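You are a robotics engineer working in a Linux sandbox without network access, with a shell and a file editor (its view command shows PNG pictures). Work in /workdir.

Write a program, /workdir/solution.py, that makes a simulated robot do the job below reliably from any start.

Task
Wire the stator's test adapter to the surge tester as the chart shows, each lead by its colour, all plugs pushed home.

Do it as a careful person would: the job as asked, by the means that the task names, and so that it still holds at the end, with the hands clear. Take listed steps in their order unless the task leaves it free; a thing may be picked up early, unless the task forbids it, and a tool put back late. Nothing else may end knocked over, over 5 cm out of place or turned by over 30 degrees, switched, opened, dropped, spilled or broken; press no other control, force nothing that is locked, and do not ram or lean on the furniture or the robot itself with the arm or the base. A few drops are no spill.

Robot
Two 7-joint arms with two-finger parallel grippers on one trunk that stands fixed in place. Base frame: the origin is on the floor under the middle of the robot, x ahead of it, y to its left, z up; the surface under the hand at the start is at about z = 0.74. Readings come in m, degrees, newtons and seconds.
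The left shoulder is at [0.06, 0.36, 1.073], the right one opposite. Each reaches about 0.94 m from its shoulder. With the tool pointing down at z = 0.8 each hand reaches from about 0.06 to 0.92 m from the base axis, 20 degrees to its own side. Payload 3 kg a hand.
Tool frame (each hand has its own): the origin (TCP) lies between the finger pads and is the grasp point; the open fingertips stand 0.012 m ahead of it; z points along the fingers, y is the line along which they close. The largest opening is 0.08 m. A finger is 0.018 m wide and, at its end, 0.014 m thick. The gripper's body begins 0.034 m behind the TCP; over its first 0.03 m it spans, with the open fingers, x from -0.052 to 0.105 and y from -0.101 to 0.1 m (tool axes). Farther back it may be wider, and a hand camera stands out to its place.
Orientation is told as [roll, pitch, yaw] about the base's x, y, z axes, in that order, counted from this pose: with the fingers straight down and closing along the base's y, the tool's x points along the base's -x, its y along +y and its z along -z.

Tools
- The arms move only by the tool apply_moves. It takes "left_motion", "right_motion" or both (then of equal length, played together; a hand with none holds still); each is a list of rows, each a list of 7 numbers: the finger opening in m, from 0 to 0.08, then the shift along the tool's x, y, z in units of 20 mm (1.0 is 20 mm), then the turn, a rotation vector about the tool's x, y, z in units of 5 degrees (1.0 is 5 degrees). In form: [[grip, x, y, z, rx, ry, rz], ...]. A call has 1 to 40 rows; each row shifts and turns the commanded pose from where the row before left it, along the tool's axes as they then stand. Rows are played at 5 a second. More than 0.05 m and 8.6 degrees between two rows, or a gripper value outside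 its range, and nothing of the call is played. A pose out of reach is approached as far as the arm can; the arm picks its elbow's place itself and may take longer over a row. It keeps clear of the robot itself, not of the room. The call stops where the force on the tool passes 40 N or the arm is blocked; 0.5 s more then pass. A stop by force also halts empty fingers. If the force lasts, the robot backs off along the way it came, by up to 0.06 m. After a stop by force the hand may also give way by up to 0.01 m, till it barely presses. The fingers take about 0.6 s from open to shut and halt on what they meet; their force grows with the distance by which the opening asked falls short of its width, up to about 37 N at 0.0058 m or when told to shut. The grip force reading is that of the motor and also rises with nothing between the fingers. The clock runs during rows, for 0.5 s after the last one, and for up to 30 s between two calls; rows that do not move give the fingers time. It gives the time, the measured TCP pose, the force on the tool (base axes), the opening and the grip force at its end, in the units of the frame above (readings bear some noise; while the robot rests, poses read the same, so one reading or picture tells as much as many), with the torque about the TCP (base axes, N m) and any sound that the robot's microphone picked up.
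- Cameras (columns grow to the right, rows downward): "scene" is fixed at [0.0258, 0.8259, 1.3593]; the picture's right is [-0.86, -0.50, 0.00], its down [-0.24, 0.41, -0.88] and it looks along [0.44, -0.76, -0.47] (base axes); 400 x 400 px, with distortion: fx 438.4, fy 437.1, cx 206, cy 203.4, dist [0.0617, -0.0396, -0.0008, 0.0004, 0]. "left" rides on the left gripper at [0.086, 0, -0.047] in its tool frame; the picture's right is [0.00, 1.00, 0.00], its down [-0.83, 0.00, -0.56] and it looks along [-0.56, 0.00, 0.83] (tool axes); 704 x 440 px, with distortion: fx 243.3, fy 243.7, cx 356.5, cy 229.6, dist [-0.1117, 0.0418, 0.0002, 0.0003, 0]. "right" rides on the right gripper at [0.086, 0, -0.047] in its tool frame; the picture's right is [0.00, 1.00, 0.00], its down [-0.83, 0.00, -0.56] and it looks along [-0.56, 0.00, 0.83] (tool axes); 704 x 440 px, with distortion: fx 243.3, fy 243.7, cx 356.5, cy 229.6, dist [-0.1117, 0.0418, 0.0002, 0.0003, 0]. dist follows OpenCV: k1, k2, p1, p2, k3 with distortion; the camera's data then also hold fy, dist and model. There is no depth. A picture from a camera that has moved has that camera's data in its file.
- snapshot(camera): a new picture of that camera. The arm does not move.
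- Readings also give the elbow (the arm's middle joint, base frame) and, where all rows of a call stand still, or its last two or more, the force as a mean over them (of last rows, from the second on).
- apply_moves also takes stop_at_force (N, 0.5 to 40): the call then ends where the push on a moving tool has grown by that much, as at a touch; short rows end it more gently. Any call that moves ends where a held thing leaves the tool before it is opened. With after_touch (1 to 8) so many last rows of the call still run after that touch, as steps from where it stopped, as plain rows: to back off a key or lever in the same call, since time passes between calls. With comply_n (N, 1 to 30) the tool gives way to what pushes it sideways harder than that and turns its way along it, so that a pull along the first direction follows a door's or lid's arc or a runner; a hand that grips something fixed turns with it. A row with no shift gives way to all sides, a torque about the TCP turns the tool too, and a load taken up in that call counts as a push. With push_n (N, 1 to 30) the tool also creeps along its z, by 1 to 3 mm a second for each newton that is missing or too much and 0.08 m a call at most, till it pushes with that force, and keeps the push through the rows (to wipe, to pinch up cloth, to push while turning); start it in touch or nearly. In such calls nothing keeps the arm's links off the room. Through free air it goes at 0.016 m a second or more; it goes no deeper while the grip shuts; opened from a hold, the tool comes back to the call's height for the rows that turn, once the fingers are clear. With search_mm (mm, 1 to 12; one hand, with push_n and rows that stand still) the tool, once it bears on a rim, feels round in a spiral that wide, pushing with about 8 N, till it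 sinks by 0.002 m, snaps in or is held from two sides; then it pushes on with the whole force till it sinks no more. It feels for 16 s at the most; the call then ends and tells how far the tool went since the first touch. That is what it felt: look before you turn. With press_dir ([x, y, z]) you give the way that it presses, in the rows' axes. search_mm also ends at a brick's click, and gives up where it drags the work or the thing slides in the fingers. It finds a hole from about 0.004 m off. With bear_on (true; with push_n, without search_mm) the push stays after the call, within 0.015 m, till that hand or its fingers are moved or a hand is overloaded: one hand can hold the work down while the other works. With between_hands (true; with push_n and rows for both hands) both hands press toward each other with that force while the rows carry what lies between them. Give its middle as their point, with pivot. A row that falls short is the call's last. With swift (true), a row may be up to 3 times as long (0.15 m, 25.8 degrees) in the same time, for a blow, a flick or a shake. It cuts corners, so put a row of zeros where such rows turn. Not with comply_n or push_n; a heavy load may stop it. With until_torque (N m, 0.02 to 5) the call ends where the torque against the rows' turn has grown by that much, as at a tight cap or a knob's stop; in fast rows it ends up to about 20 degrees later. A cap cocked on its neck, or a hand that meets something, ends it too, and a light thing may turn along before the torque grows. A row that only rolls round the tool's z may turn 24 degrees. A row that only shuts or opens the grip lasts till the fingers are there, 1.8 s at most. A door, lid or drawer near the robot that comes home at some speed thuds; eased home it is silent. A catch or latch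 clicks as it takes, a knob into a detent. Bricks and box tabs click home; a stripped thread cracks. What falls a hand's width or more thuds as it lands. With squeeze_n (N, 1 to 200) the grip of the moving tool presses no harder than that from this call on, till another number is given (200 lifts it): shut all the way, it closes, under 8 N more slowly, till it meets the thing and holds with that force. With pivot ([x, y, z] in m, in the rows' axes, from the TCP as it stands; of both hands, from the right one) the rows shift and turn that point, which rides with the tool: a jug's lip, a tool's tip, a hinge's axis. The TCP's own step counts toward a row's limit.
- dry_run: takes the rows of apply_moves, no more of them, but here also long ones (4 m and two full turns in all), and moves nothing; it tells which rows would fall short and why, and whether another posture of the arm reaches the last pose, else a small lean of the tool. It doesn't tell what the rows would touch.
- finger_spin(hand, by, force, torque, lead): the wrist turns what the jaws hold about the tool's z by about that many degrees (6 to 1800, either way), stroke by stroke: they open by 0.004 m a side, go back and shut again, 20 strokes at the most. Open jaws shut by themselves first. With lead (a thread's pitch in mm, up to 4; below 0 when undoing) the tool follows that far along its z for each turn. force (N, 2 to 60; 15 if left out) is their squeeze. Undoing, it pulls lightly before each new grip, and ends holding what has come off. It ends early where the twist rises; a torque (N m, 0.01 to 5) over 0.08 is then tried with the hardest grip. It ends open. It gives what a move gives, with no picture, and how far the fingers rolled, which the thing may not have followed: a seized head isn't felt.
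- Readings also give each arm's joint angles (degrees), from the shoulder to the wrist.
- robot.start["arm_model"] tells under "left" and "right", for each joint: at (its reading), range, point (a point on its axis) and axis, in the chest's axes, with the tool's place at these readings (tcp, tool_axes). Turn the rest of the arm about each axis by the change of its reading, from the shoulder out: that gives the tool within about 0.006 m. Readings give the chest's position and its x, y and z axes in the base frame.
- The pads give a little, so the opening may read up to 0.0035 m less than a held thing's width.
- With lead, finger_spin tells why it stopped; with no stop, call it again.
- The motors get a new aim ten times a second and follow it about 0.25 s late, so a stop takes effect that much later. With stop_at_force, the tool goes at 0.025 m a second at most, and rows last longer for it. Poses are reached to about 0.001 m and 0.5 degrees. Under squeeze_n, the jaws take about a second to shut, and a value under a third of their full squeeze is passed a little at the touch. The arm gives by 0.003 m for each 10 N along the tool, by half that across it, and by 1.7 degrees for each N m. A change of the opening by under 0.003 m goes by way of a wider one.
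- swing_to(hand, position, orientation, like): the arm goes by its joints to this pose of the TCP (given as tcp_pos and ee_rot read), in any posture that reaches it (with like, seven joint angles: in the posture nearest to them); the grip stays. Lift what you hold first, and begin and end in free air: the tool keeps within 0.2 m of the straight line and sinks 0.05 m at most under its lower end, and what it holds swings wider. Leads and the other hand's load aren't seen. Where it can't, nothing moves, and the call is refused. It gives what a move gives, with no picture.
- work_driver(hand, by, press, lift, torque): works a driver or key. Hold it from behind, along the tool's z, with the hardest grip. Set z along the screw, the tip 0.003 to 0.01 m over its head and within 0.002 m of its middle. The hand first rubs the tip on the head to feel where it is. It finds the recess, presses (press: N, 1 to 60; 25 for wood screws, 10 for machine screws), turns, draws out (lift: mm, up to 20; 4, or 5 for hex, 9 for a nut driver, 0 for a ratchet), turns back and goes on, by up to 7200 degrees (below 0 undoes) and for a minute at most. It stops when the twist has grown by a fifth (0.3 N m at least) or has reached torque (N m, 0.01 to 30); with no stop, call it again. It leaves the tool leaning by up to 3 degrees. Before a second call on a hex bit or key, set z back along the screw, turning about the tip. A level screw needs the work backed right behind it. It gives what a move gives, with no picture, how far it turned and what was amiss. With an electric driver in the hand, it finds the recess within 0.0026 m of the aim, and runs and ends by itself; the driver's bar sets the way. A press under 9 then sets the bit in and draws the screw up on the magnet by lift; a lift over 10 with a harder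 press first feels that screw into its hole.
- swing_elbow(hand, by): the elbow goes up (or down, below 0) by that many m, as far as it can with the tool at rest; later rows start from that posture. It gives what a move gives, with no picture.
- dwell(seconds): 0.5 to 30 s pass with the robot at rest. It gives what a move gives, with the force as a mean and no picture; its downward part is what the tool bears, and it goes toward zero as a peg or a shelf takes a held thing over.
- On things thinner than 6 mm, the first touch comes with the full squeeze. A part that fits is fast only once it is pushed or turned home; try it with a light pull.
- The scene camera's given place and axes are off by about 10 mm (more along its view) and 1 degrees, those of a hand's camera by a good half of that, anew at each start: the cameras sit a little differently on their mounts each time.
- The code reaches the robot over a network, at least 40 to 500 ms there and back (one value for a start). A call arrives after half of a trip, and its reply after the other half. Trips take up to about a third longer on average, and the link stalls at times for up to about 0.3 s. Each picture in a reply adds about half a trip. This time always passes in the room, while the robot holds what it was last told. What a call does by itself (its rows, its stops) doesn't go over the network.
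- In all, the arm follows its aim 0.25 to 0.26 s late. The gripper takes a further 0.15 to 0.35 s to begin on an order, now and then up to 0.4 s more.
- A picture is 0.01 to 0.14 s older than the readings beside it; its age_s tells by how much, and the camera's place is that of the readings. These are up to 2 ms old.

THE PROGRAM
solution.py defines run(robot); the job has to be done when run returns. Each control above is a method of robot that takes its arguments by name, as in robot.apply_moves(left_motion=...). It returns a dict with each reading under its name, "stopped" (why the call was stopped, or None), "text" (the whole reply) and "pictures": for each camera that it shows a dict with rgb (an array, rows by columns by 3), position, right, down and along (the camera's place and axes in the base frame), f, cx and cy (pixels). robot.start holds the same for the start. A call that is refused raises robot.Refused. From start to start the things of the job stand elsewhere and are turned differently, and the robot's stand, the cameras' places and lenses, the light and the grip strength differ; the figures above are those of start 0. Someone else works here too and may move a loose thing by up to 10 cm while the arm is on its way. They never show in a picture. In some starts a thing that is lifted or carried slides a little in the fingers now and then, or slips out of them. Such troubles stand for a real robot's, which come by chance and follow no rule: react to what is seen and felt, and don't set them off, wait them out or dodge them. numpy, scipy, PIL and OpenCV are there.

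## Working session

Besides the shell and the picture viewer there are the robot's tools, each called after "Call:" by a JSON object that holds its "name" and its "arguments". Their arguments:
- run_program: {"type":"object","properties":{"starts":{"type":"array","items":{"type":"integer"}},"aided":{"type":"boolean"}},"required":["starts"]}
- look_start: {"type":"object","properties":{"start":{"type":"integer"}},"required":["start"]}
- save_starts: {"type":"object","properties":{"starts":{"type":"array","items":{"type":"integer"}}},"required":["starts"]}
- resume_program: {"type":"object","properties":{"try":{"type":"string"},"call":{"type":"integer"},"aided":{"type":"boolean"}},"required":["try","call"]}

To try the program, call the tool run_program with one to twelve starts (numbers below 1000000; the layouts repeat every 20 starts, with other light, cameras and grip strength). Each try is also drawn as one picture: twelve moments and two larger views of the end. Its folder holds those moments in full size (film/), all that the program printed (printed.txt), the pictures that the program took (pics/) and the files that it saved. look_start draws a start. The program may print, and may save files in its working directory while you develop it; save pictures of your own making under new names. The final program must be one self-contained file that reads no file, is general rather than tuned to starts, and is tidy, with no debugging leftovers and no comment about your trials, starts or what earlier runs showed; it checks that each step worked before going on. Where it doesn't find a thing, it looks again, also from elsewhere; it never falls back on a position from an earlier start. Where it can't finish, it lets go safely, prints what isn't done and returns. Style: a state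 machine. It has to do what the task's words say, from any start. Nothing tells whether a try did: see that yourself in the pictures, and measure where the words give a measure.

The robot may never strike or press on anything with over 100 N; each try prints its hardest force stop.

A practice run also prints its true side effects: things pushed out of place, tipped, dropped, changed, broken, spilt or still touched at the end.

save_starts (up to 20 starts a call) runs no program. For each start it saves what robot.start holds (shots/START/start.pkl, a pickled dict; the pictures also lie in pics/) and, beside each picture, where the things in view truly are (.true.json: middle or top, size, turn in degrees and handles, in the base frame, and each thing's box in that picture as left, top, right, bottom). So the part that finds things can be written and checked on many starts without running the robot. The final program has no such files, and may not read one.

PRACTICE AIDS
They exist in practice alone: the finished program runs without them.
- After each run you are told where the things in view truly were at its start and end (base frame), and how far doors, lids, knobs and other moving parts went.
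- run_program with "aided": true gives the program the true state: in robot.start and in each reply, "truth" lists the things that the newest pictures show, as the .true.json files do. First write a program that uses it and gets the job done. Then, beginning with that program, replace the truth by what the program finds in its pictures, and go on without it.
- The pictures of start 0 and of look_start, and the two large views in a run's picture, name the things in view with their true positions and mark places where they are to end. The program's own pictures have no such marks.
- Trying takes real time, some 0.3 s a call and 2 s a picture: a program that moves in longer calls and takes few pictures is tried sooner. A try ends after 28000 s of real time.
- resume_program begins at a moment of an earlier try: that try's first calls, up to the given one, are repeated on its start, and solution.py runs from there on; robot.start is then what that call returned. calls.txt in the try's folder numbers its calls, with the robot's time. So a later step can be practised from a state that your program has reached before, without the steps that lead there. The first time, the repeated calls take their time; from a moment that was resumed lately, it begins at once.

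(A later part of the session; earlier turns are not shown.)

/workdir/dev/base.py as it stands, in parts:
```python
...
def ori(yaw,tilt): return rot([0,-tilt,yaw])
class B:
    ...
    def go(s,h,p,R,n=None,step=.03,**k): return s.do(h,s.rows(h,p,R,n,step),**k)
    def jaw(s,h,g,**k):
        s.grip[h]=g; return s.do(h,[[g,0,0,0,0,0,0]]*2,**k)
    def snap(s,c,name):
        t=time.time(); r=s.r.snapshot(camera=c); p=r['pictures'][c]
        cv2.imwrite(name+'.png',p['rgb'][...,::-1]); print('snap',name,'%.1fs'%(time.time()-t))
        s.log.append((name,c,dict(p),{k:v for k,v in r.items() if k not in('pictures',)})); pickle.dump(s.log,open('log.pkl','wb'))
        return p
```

```bash
cd /workdir; ls runs/002_start0 runs/002_start0/*/; head -c 1500 runs/002_start0/printed.txt; cat > dev/mont.py <<'EOF'
import sys,cv2,numpy as np
# mont.py out cols scale files...
out,cols,sc=sys.argv[1],int(sys.argv[2]),float(sys.argv[3])
ims=[]
for f in sys.argv[4:]:
    i=cv2.imread(f)
    if i.shape[:2]==(440,704): i=cv2.rotate(i,cv2.ROTATE_180)
    i=cv2.resize(i,None,fx=sc,fy=sc,interpolation=cv2.INTER_CUBIC if sc>1 else cv2.INTER_AREA)
    cv2.putText(i,f.split('/')[-1][:-4],(4,14),0,.5,(0,255,255),1); ims.append(i)
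H=max(i.shape[0] for i in ims);W=max(i.shape[1] for i in ims)
ims=[cv2.copyMakeBorder(i,0,H-i.shape[0],0,W-i.shape[1],0) for i in ims]
while len(ims)%cols: ims.append(0*ims[0])
cv2.imwrite(out,np.vstack([np.hstack(ims[k:k+cols]) for k in range(0,len(ims),cols)]))
EOF
d=runs/002_start0; f(){ find $d -name $1.png; }; python3 dev/mont.py v.png 2 1 $(f l1) $(f r1) $(f l2) $(f r2) $(f l3) $(f r3) $(f l4) $(f l5)
```

```text
runs/002_start0:
calls.txt
film
film.png
l1.png
l2.png
l3.png
l4.png
l5.png
log.pkl
pics
printed.txt
r1.png
r2.png
r3.png
s1.png
s2.png
solution.py

runs/002_start0/film/:
00_0s.png
01_6s.png
02_6s.png
03_9s.png
04_9s.png
05_15s.png
06_15s.png
07_21s.png
08_21s.png
09_21s.png
10_21s.png
11_21s.png

runs/002_start0/pics/:
000_left.json
000_left.png
000_right.json
000_right.png
000_scene.json
000_scene.png
002_left.json
002_left.png
004_right.json
004_right.png
007_left.json
007_left.png
009_right.json
009_right.png
010_scene.json
010_scene.png
012_left.json
012_left.png
014_right.json
014_right.png
018_left.json
018_left.png
021_left.json
021_left.png
022_scene.json
022_scene.png
left 1.8 [0.45, 0.1019, 0.9512] [0.1, -20.3, 0.2] F [-0.6, 1.0, 0.4] T [-0.01, 0.02, 0.0] gap 0.0799 0.1 stop None 0.9s
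clock: 1.8
left_tcp_pos: [0.45, 0.1019, 0.9512]
left_ee_rot: [0.1, -20.3, 0.2]
left_ft_force: [-0.6, 1.0, 0.4]
left_wrist_torque: [-0.01, 0.02, 0.0]
left_finger_gap: 0.0799
left_grip_force: 0.1
left_joint angles: [16.3, -7.4, 17.2, 152.1, -27.1, 20.1, 58.2]
left_elbow: [0.0907, 0.3249, 1.3986]
right_tcp_pos: [0.5177, -0.2943, 1.0867]
right_ee_rot: [0.0, 0.0, 0.0]
right_ft_force: [-1.2, 0.6, -0.4]
right_wrist_torque: [0.01, -0.03, -0.05]
right_finger_gap: 0.0802
right_grip_force: 0.0
right_joint angles: [4.3, -15.3, 3.7, 133.1, 1.1, 62.2, 7.3]
right_elbow: [0.0549, -0.3547, 1.3985]
left joints allow a turn about the tool's z of: [270.0, -60.0]
chest position: [-0.0001, 0.0001, 1.0729]
chest axes: [[1.0, 0.0, 0.0001], [0.0, 1.0, -0.0001], [-0.0001, 0.0001, 1.0]]
{'stopped': <class 'NoneType'>, 'text': <class 'str'>, 'clock': <class 'float'>, 'left_tcp_pos': <class 'list'>, 'left_ee_rot': <class 'list'>, 'left_ft_force': <class 'list'>, 'left_wrist_torque': <class 'list'>, 'left_finger_gap': <class 'float'>, 'left_grip_force': <class 'float'>, 'left_joint angles': <class 'list'>, 'left_elbow': <class 'list'>, 'right_tcp_pos': <class 'list'>, 'right_ee_rot': <class 'list'>, 'right_ft_force': <class 'list'>, 'right_wrist_torque': <class 'list'>, 'right_finger_gap': <class 'float'>, 'right_grip_force': <class 'float'>, 'right_joint angles': <class 'list'>, 'right_
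```

View /workdir/v.png

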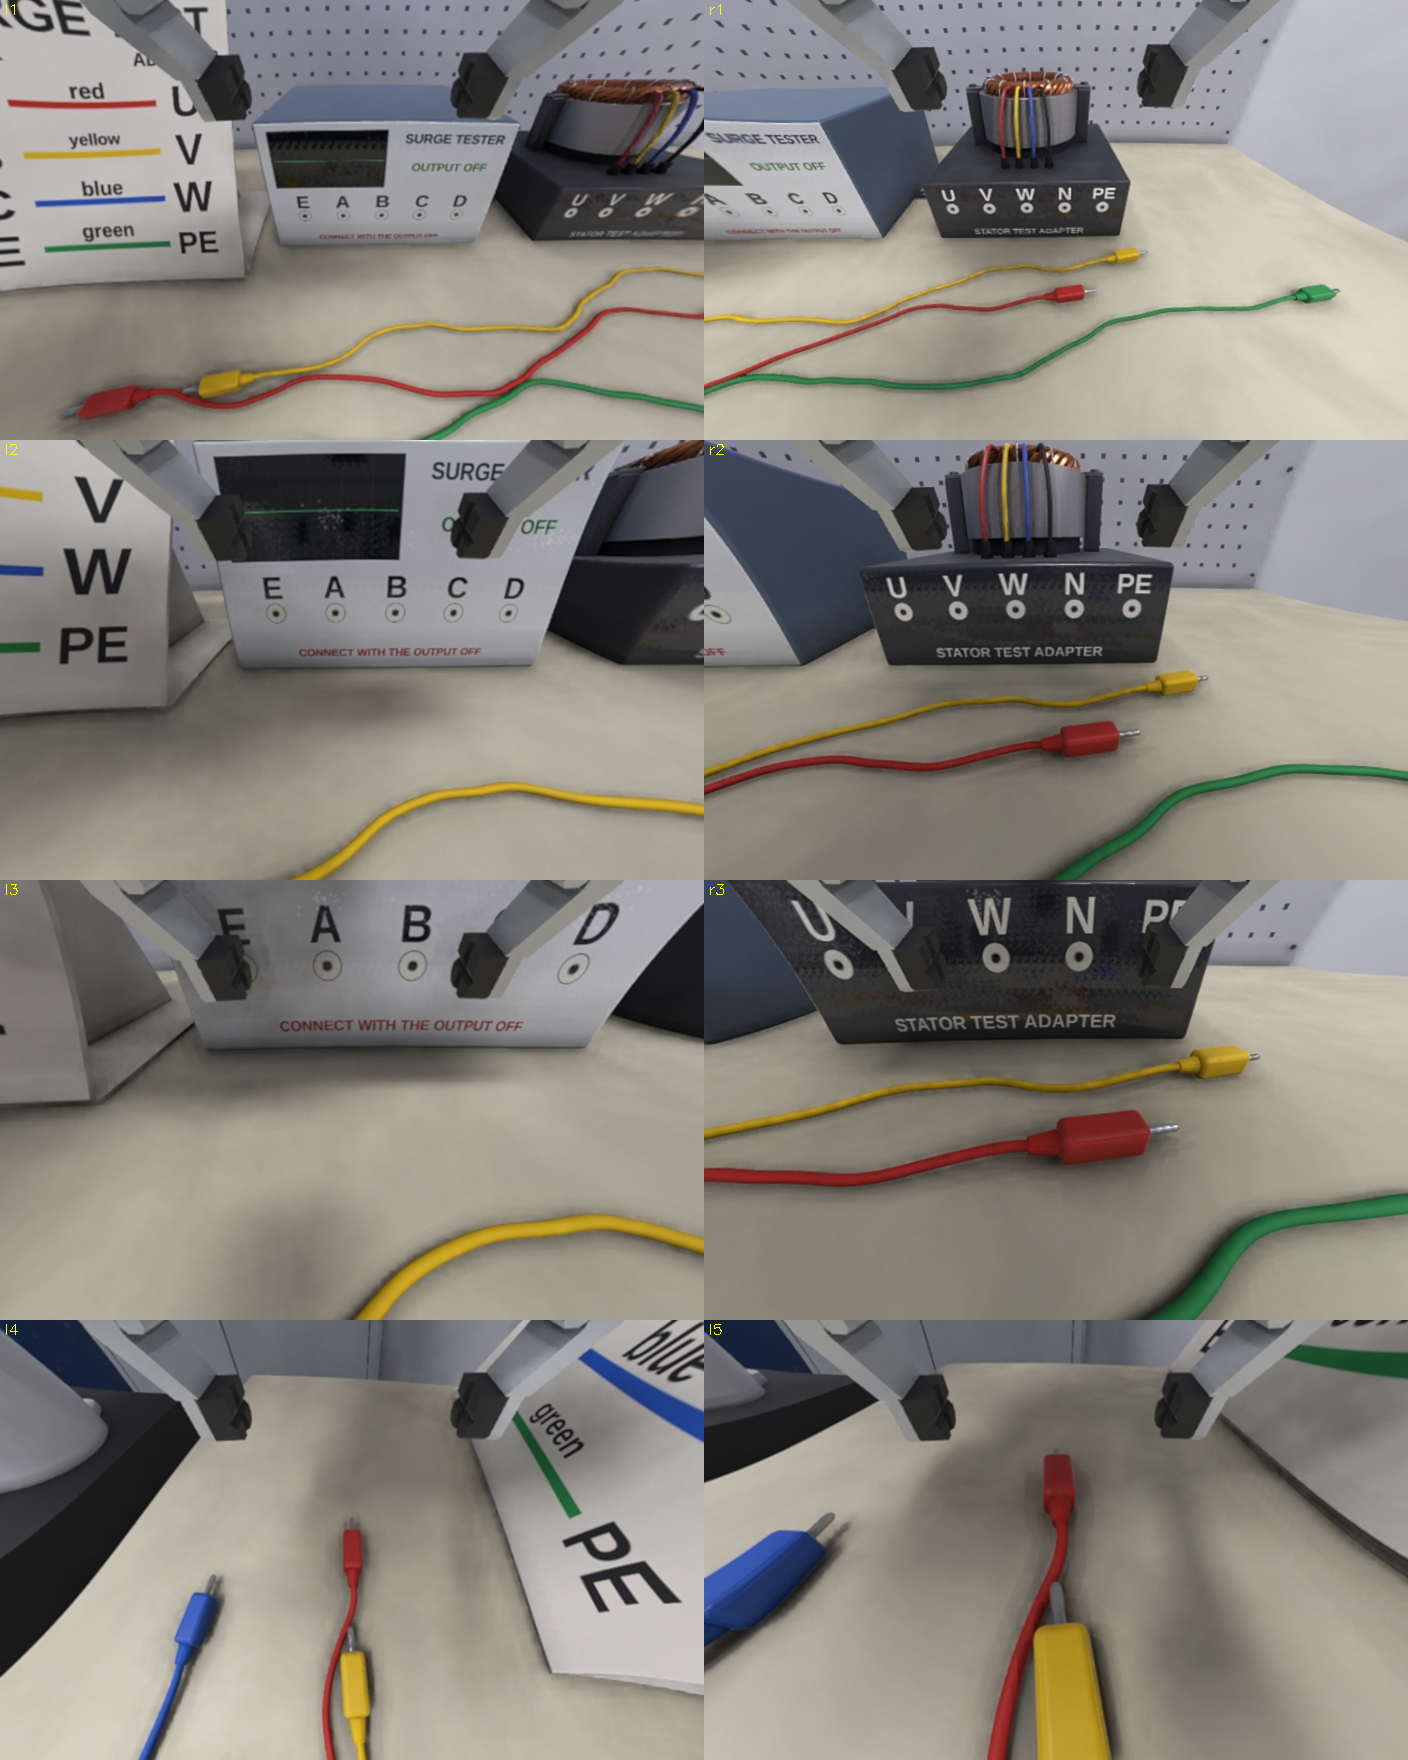

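```bash
cd /workdir; cat > dev/t1.py <<'EOF'
import pickle,numpy as np,cv2
from scipy.optimize import least_squares
L=pickle.load(open('runs/002_start0/log.pkl','rb'))
P={n:p for n,c,p,r in L}
def proj(p,X):
    R=np.array([p['right'],p['down'],p['along']]);x=(np.atleast_2d(X)-p['position'])@R.T
    K=np.array([[p['f'],0,p['cx']],[0,p['fy'],p['cy']],[0,0,1]])
    return cv2.projectPoints(x,np.zeros(3),np.zeros(3),K,p['dist'])[0][:,0]
def ref(p,u,v):
    u,v=703-u,439-v
    g=p['rgb'].astype(float).mean(2); g=cv2.GaussianBlur(g,(0,0),.8)
    w=g[v-2:v+3,u-2:u+3]; j,i=np.unravel_index(w.argmin(),w.shape); u+=i-2;v+=j-2
    return [u+.5*(g[v,u-1]-g[v,u+1])/(g[v,u-1]+g[v,u+1]-2*g[v,u]),v+.5*(g[v-1,u]-g[v+1,u])/(g[v-1,u]+g[v+1,u]-2*g[v,u])]
obs={'E':{'l1':(305,216),'l2':(276,173)},'A':{'l1':(343,216),'l2':(335,173),'l3':(327,86)},'B':{'l1':(381,215),'l2':(395,173),'l3':(412,86)},'D':{'l1':(456,214),'l2':(508,174),'l3':(573,89)},
'U':{'r1':(249,209),'r2':(199,171),'r3':(134,84)},'W':{'r1':(323,208),'r2':(311,169),'r3':(292,78)},'N':{'r1':(361,207),'r2':(370,169),'r3':(374,77)},'PE':{'r1':(398,207),'r2':(428,168)}}
for k,o in obs.items():
    uv={n:ref(P[n],*x) for n,x in o.items()}
    s=least_squares(lambda X:np.concatenate([proj(P[n],X)[0]-uv[n] for n in uv]),[.6,0,.8]);print(k,s.x.round(4),s.fun.round(2))
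for n,c,p,r in L:
    if c!='scene': print(n,r[c+'_joint angles'],r[c+'_elbow'])
EOF
python3 dev/t1.py; python3 dev/mont.py v.png 2 2 runs/002_start0/s1.png runs/002_start0/s2.png
```

```text
E [0.5815 0.1526 0.7936] [ 0.95 -0.32 -0.62  0.18]
A [0.5812 0.1082 0.7944] [ 1.62 -0.46  0.81  0.48 -1.3  -0.12]
B [0.5791 0.0627 0.7965] [ 0.98 -0.51  0.02  1.68 -0.45 -0.92]
D [ 0.5821 -0.0284  0.7965] [ 0.56  0.18  0.39  1.41 -0.52 -1.06]
U [ 0.5863 -0.171   0.7959] [ 0.75 -0.53  0.01 -0.36 -0.35  0.49]
W [ 0.5855 -0.2617  0.7978] [ 0.38 -0.42  0.41  0.47 -0.46 -0.13]
N [ 0.5873 -0.3066  0.7976] [ 0.33 -0.04  0.47  0.19 -0.48 -0.11]
PE [ 0.5873 -0.3522  0.7981] [-0.33 -0.13  0.22  0.07]Traceback (most recent call last):
  File "/workdir/dev/t1.py", line 20, in <module>
    if c!='scene': print(n,r[c+'_joint angles'],r[c+'_elbow'])
                           ~^^^^^^^^^^^^^^^^^^^
KeyError: 'left_joint angles'
```

View /workdir/v.png

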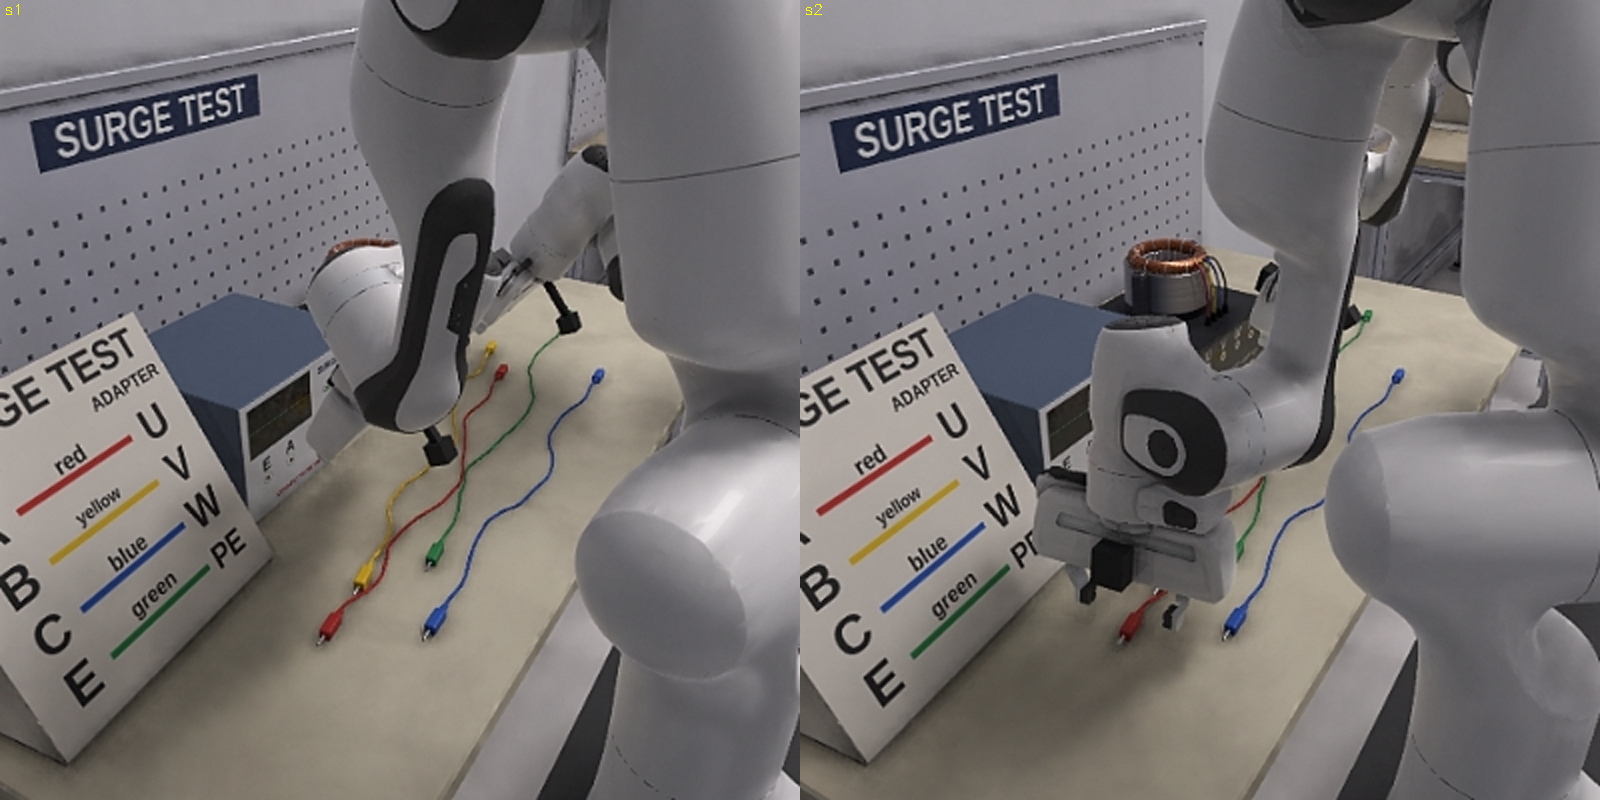

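```bash
cd /workdir; cat > dev/kin.py <<'EOF'
import numpy as np
from scipy.spatial.transform import Rotation as Rot
def axr(a,t):
    K=np.array([[0,-a[2],a[1]],[a[2],0,-a[0]],[-a[1],a[0],0]]);return np.eye(3)+np.sin(t)*K+(1-np.cos(t))*K@K
class Kin:
    def __init__(s,start,h):
        m=start['arm_model'][h]; c=np.array(start['chest position'])
        s.at=np.radians(m['at']); s.lim=np.radians(m['range']); s.pt=np.array(m['point'])+c; s.ax=np.array(m['axis']); s.ax/=np.linalg.norm(s.ax,axis=1)[:,None]
        s.tcp=np.array(m['tcp'])+c; s.R=np.array(m['tool_axes']).T
    def fk(s,q):
        R=np.eye(3);t=np.zeros(3);P=[];A=[]
        for i in range(7):
            P.append(R@s.pt[i]+t);A.append(R@s.ax[i]); Ri=axr(s.ax[i],q[i]-s.at[i]); t=t+R@(s.pt[i]-Ri@s.pt[i]);R=R@Ri
        p=R@s.tcp+t;P=np.array(P);A=np.array(A)
        return p,R@s.R,np.vstack([np.cross(A,p-P).T,A.T]),P
    def ik(s,p,R,q,it=60):
        q=q.copy()
        for k in range(it):
            pc,Rc,J,P=s.fk(q); e=np.r_[p-pc,Rot.from_matrix(R@Rc.T).as_rotvec()]
            if np.abs(e).max()<1e-4: return q
            d=J.T@np.linalg.solve(J@J.T+1e-5*np.eye(6),e); q=q+d*min(1,.3/np.abs(d).max())
        return None
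    def margin(s,q): return np.degrees(np.minimum(q-s.lim[:,0],s.lim[:,1]-q))
    def sweep(s,p,R,q):
        q=s.ik(p,R,q); out=[]
        if q is None: return out
        for sg in(1,-1):
            c=q.copy();prev=None;seq=[]
            for k in range(40):
                J=s.fk(c)[2];n=np.linalg.svd(J)[2][-1]
                if prev is None: n=n*sg*np.sign(n[0])
                elif n@prev<0:n=-n
                prev=n;c=s.ik(p,R,c+.15*n)
                if c is None: break
                seq.append(c)
            out=out+[q]+seq if sg==1 else seq[::-1]+out
        return out
EOF
cat > dev/t2.py <<'EOF'
import sys;sys.path.insert(0,'dev')
from kin import *;from base import *
np.set_printoptions(suppress=True,linewidth=150)
d=pickle.load(open('shots/0/start.pkl','rb'))
K={h:Kin(d,h) for h in('left','right')}
print(K['right'].fk(np.radians([-126.6, -40.2, 121.5, 128.6, -105.0, -32.9, 119.3]))[:2])
def show(h,p,yaw,t):
    k=K[h];print(h,p,yaw,t);q=k.at
    p0=k.fk(q)[0]
    for a in np.linspace(0,1,12): 
        q=k.ik(p0+(np.array(p)-p0)*a,ori(yaw*a,t*a),q)
    for q in k.sweep(np.array(p),ori(yaw,t),q)[::5]:
        _,_,J,P=k.fk(q)
        if k.margin(q).min()>-10:print('  ',np.degrees(q).round(),'m %.0f'%k.margin(q).min(),'elb',P[3].round(2),'s %.3f'%np.linalg.svd(J)[1][-1])
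show('left',[.55,.15,.795],0,25)
show('left',[.41,.28,.755],98,25)
show('left',[.54,0,.755],100,25)
show('left',[.28,.46,.755],90,25)
show('right',[.56,-.3,.795],0,10)
show('right',[.3,-.25,.755],-90,10)
EOF
python3 dev/t2.py
cat dev/base.py > solution.py; cat >> solution.py <<'EOF'
def run(robot):
    b=B(robot)
    b.go('left',[.42,.0,.93],ori(0,0)); b.jaw('left',.013)
    b.go('right',[.42,-.25,1.0],ori(90,0)); b.snap('right','r0')
    b.go('right',[.42,-.17,1.0],ori(90,35)); b.snap('right','r1')
    print(b.last['text'])
    b.go('left',[.42,.0,.93],ori(-60,0)); b.snap('right','r2')
    print(b.last['text'])
EOF
```

```text
(array([ 0.52740208, -0.29152096,  0.82324784]), array([[-0.96446867, -0.00578421,  0.26413395],
       [-0.00530084,  0.99998272,  0.00254268],
       [-0.2641441 ,  0.00105221, -0.96448266]]))
left [0.55, 0.15, 0.795] 0 25
   [ -56.   80.   74.  135. -120.   68.   87.] m 19 elb [0.3  0.58 1.11] s 0.226
   [ -43.   53.   62.  132. -109.   45.   98.] m 21 elb [0.31 0.5  1.23] s 0.193
   [ -22.   35.   39.  130. -102.   25.  105.] m 14 elb [0.29 0.4  1.3 ] s 0.146
   [  6.  28.  11. 129. -97.  11. 109.] m 10 elb [0.28 0.32 1.31] s 0.095
   [ 34.  29. -18. 128. -92.  -1. 112.] m 7 elb [0.26 0.26 1.31] s 0.047
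   [ 54.  34. -38. 131. -74. -10. 101.] m 18 elb [0.24 0.2  1.3 ] s 0.037
   [ 56.  33. -37. 138. -43. -11.  72.] m 22 elb [0.23 0.2  1.3 ] s 0.108
   [ 54.  31. -30. 141. -12. -11.  43.] m 22 elb [0.23 0.2  1.31] s 0.154
   [ 51.  31. -21. 141.  19. -11.  16.] m 22 elb [0.23 0.2  1.3 ] s 0.131
   [ 48.  31. -13. 137.  50. -11. -13.] m 22 elb [0.23 0.2  1.3 ] s 0.073
   [ 50.  33. -12. 130.  81. -10. -41.] m 23 elb [0.23 0.19 1.29] s 0.021
   [ 74.  40. -36. 129.  94.   4. -45.] m 37 elb [0.18 0.13 1.27] s 0.065
   [ 96.  57. -58. 130. 102.  25. -39.] m 42 elb [0.1  0.07 1.21] s 0.146
   [109.  84. -71. 133. 111.  49. -30.] m 15 elb [0.03 0.03 1.08] s 0.229
left [0.41, 0.28, 0.755] 98 25
   [ 78.  33. -47. 153.  13.  21. 117.] m 2 elb [0.17 0.16 1.31] s 0.127
   [ 92.  45. -54. 150.  43.  28.  96.] m 23 elb [0.12 0.1  1.26] s 0.137
   [106.  65. -62. 147.  68.  46.  81.] m 27 elb [0.05 0.05 1.17] s 0.176
   [118.  91. -68. 145.  85.  71.  75.] m 8 elb [-0.02  0.05  1.03] s 0.219
left [0.54, 0, 0.755] 100 25
   [ 79.  59. -44.  95.  26.  61. 127.] m -8 elb [0.18 0.07 1.18] s 0.156
   [ 92.  77. -64.  93.  52.  73. 114.] m 5 elb [0.12 0.04 1.11] s 0.161
   [ 98.  99. -83.  91.  75.  90. 107.] m -0 elb [0.1  0.04 1.01] s 0.164
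left [0.28, 0.46, 0.755] 90 25
   [-141.  -31.  154.  177.   31.  -22.   77.] m -3 elb [0.26 0.25 1.31] s 0.072
   [-128.  -35.  135.  179.    3.  -20.   99.] m -5 elb [0.25 0.22 1.3 ] s 0.080
   [-121.  -42.  121.  178.  -28.  -21.  123.] m -4 elb [0.24 0.19 1.28] s 0.085
right [0.56, -0.3, 0.795] 0 10
   [ -79.   95.   80.  135. -109.   81.   58.] m 4 elb [ 0.2  -0.65  1.03] s 0.225
   [-71.  67.  71. 134. -95.  56.  63.] m 32 elb [ 0.23 -0.62  1.17] s 0.210
   [-56.  43.  55. 134. -80.  32.  61.] m 40 elb [ 0.25 -0.53  1.27] s 0.157
   [-35.  29.  34. 136. -61.  17.  53.] m 38 elb [ 0.26 -0.44  1.31] s 0.115
   [-12.  24.  13. 139. -38.   9.  36.] m 35 elb [ 0.26 -0.38  1.33] s 0.115
   [  6.  23.  -0. 141.  -9.   6.  14.] m 33 elb [ 0.26 -0.34  1.33] s 0.170
   [ 22.  24. -11. 141.  21.   7.  -9.] m 33 elb [ 0.25 -0.3   1.33] s 0.136
   [ 42.  27. -27. 138.  49.  12. -29.] m 36 elb [ 0.24 -0.25  1.32] s 0.109
   [ 64.  37. -48. 135.  71.  24. -43.] m 39 elb [ 0.22 -0.18  1.29] s 0.133
   [ 81.  57. -66. 133.  88.  44. -48.] m 41 elb [ 0.18 -0.09  1.21] s 0.191
   [ 91.  85. -77. 134. 103.  70. -45.] m 14 elb [ 0.14 -0.04  1.08] s 0.227
right [0.3, -0.25, 0.755] -90 10
   [ 63.  17. -31. 173.  -6.  -2. 129.] m -10 elb [ 0.17 -0.24  1.36] s 0.072
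   [ 65.  18. -24. 171.  28.  -1. 104.] m 3 elb [ 0.16 -0.22  1.35] s 0.049
   [ 76.  21. -27. 167.  60.   3.  81.] m 7 elb [ 0.14 -0.19  1.34] s 0.038
   [101.  30. -45. 164.  80.  16.  67.] m 10 elb [ 0.08 -0.15  1.32] s 0.062
   [123.  50. -60. 164.  92.  38.  64.] m 10 elb [-0.03 -0.1   1.25] s 0.106
```

Call:
{"name": "run_program", "arguments": {"starts": [0]}}

```text
start 0: the program ran to its end; ended at 13 s after 8 calls; force stops 0; side effects: none; picture: runs/003_start0/film.png
truly, at the start (base frame, m): red test lead middle [0.443, -0.015, 0.742]; red plug middle [0.412, 0.285, 0.746], turned 58.0 degrees; red plug middle [0.496, -0.313, 0.746], turned 99.0 degrees; yellow test lead middle [0.487, -0.087, 0.743]; yellow plug middle [0.423, 0.208, 0.746], turned 157.0 degrees; yellow plug middle [0.547, -0.384, 0.746], turned -103.0 degrees; blue test lead middle [0.347, -0.075, 0.743]; blue plug middle [0.326, 0.226, 0.746], turned -36.0 degrees; blue plug middle [0.362, -0.376, 0.746], turned -139.0 degrees; green test lead middle [0.433, -0.217, 0.742]; green plug middle [0.375, 0.135, 0.746], turned -116.0 degrees; green plug middle [0.485, -0.57, 0.746], turned -146.0 degrees; wiring chart middle [0.617, 0.377, 0.873], turned -87.0 degrees
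truly, at the end (base frame, m): red test lead middle [0.443, -0.015, 0.742]; red plug middle [0.412, 0.285, 0.746], turned 58.0 degrees; red plug middle [0.496, -0.313, 0.746], turned 99.0 degrees; yellow test lead middle [0.487, -0.087, 0.743]; yellow plug middle [0.423, 0.208, 0.746], turned 157.0 degrees; yellow plug middle [0.547, -0.384, 0.746], turned -103.0 degrees; blue test lead middle [0.347, -0.075, 0.743]; blue plug middle [0.326, 0.226, 0.746], turned -36.0 degrees; blue plug middle [0.362, -0.376, 0.746], turned -139.0 degrees; green test lead middle [0.433, -0.217, 0.742]; green plug middle [0.375, 0.135, 0.746], turned -116.0 degrees; green plug middle [0.485, -0.57, 0.746], turned -146.0 degrees; wiring chart middle [0.617, 0.377, 0.873], turned -87.0 degrees
left 2.4 [0.4192, 0.0004, 0.9295] [0.1, 0.0, 0.0] F [-0.6, -0.4, -0.1] T [-0.03, 0.02, 0.01] gap 0.0799 0.0 stop None 1.1s
left 4.1 [0.4197, 0.0006, 0.9299] [0.0, 0.0, 0.0] F [-0.5, -1.2, 0.0] T [-0.03, -0.01, 0.01] gap 0.0126 0.1 stop None 0.7s
right 7.3 [0.4196, -0.2495, 1.0] [0.0, 0.2, 90.3] F [0.3, 0.4, -0.2] T [0.02, 0.04, 0.01] gap 0.0802 0.0 stop None 1.4s
snap r0 1.7s
right 9.6 [0.4211, -0.1699, 1.0008] [0.0, -34.9, 89.7] F [-0.2, -0.8, 0.3] T [0.01, -0.03, 0.02] gap 0.0802 0.0 stop None 1.0s
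snap r1 1.2s
clock: 9.6
left_tcp_pos: [0.4196, 0.0006, 0.9299]
left_ee_rot: [0.0, -0.1, -0.1]
left_ft_force: [-0.2, -0.1, 0.4]
left_wrist_torque: [0.0, -0.01, -0.01]
left_finger_gap: 0.0126
left_grip_force: 0.1
left_joint angles: [29.5, 5.6, 15.5, 135.0, -2.4, 39.6, 46.6]
left_elbow: [0.1458, 0.2878, 1.3787]
right_tcp_pos: [0.4211, -0.1699, 1.0008]
right_ee_rot: [0.0, -34.9, 89.7]
right_ft_force: [-0.2, -0.8, 0.3]
right_wrist_torque: [0.01, -0.03, 0.02]
right_finger_gap: 0.0802
right_grip_force: 0.0
right_joint angles: [40.7, -23.4, -21.8, 157.3, 40.3, 39.1, -100.8]
right_elbow: [0.0382, -0.4186, 1.3941]
right joints allow a turn about the tool's z of: [230.0, -180.0]
chest position: [-0.0, 0.0, 1.0729]
chest axes: [[1.0, 0.0, 0.0001], [0.0, 1.0, 0.0], [-0.0001, 0.0, 1.0]]
left 12.3 [0.4205, -0.0008, 0.9302] [-0.1, 0.1, -60.0] F [-0.7, 0.2, -0.2] T [-0.01, 0.01, 0.0] gap 0.0126 0.0 stop None 1.2s
snap r2 1.2s
clock: 12.3
left_tcp_pos: [0.4205, -0.0008, 0.9302]
left_ee_rot: [-0.1, 0.1, -60.0]
left_ft_force: [-0.7, 0.2, -0.2]
left_wrist_torque: [-0.01, 0.01, 0.0]
left_finger_gap: 0.0126
left_grip_force: 0.0
left_joint angles: [25.8, 6.0, 19.1, 134.5, -3.0, 40.0, -12.9]
left_elbow: [0.1459, 0.2858, 1.3791]
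right_tcp_pos: [0.4212, -0.1702, 1.0009]
right_ee_rot: [0.0, -34.8, 89.7]
right_ft_force: [0.6, -0.3, 0.0]
right_wrist_torque: [-0.02, 0.06, -0.01]
right_finger_gap: 0.0802
right_grip_force: 0.1
right_joint angles: [40.6, -23.4, -21.8, 157.3, 40.3, 39.1, -100.8]
right_elbow: [0.0382, -0.4186, 1.3941]
left joints allow a turn about the tool's z of: [200.0, -130.0]
chest position: [0.0001, 0.0, 1.0729]
chest axes: [[1.0, 0.0, 0.0], [0.0, 1.0, 0.0], [0.0, 0.0, 1.0]]
```

```bash
cd /workdir; cat > dev/t3.py <<'EOF'
import pickle,numpy as np,cv2
L=pickle.load(open('runs/003_start0/log.pkl','rb'))
P={n:p for n,c,p,r in L}
def proj(p,X):
    R=np.array([p['right'],p['down'],p['along']]);x=(np.atleast_2d(X)-p['position'])@R.T
    K=np.array([[p['f'],0,p['cx']],[0,p['fy'],p['cy']],[0,0,1]])
    return cv2.projectPoints(x,np.zeros(3),np.zeros(3),K,p['dist'])[0][:,0]
p=P['r1']
xs=np.arange(-.13,.09,.00025);zs=np.arange(.16,-.03,-.00025)
X,Z=np.meshgrid(xs,zs);W=np.c_[X.ravel()+.4196,0*X.ravel()-.01,Z.ravel()+.9299]
uv=proj(p,W).reshape(*X.shape,2).astype('f4');im=cv2.remap(p['rgb'][...,::-1].copy(),uv[...,0],uv[...,1],cv2.INTER_CUBIC)
for x in np.arange(-.12,.09,.02): u=int((x+.13)/.00025);cv2.line(im,(u,0),(u,999),(0,255,255),1);cv2.putText(im,'%.0f'%(-x*1000),(u,12),0,.4,(0,0,255))
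for z in np.arange(-.02,.16,.02): v=int((.16-z)/.00025);cv2.line(im,(0,v),(999,v),(0,255,255),1);cv2.putText(im,'%.0f'%(z*1000),(0,v),0,.4,(0,0,255))
b=cv2.rotate(P['r2']['rgb'][...,::-1],cv2.ROTATE_180)[:380,150:550]
cv2.imwrite('v.png',np.hstack([im,cv2.resize(b,(800,im.shape[0]))]))
EOF
python3 dev/t3.py
```

```text
(no output)
```

View /workdir/v.png

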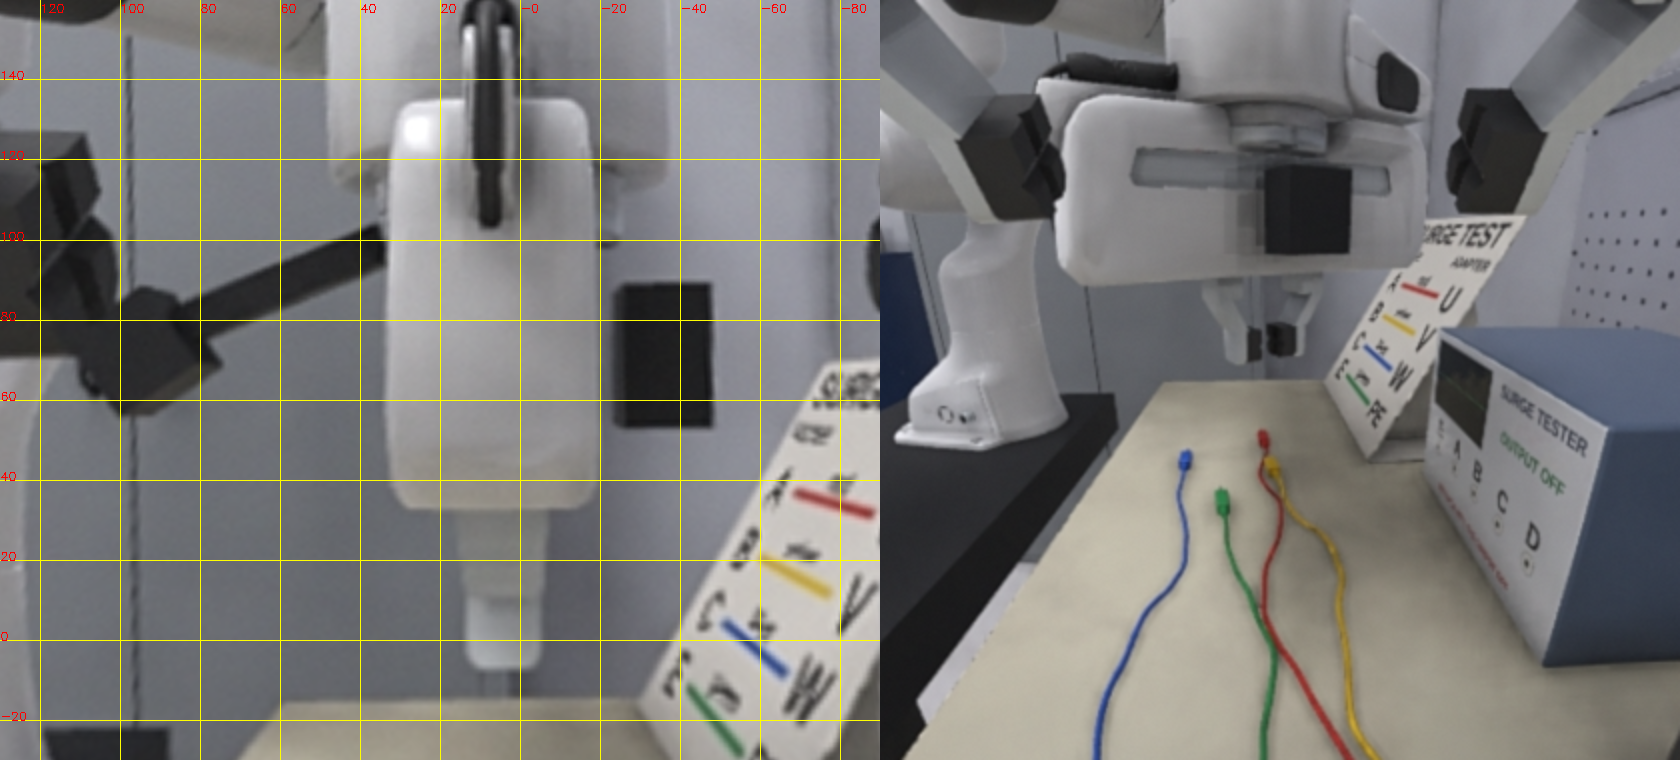

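```bash
cd /workdir; cat > dev/t4.py <<'EOF'
import pickle,numpy as np,cv2
L=pickle.load(open('runs/002_start0/log.pkl','rb'))
P={n:p for n,c,p,r in L}
def proj(p,X):
    R=np.array([p['right'],p['down'],p['along']]);x=(np.atleast_2d(X)-p['position'])@R.T
    K=np.array([[p['f'],0,p['cx']],[0,p['fy'],p['cy']],[0,0,1]])
    return cv2.projectPoints(x,np.zeros(3),np.zeros(3),K,p['dist'])[0][:,0]
def rect(p,o,u,v,w,h,s):
    U,V=np.meshgrid(np.arange(-w,w,s),np.arange(-h,h,s));W=np.array(o)+U.reshape(-1,1)*u+V.reshape(-1,1)*v
    uv=proj(p,W).reshape(*U.shape,2).astype('f4');return cv2.remap(p['rgb'][...,::-1].copy(),uv[...,0],uv[...,1],cv2.INTER_CUBIC)
y=np.array([0,-1.,0]);z=np.array([0,0,-1.])
a=rect(P['l3'],[.5791,.0627,.8065],y,z,.02,.025,.000125)
b=rect(P['r3'],[.5855,-.2617,.8078],y,z,.02,.025,.000125)
c=rect(P['r3'],[.496,-.313,.7465],y,np.array([-1.,0,0]),.04,.025,.000125)
d=rect(P['l1'],[.581,.0627,.82],y,z,.16,.1,.0005)
e=rect(P['r1'],[.586,-.262,.82],y,z,.16,.1,.0005)
cv2.imwrite('v.png',np.vstack([np.hstack([a,b,c]),np.hstack([d,e])]))
EOF
python3 dev/t4.py
```

```text
(no output)
```

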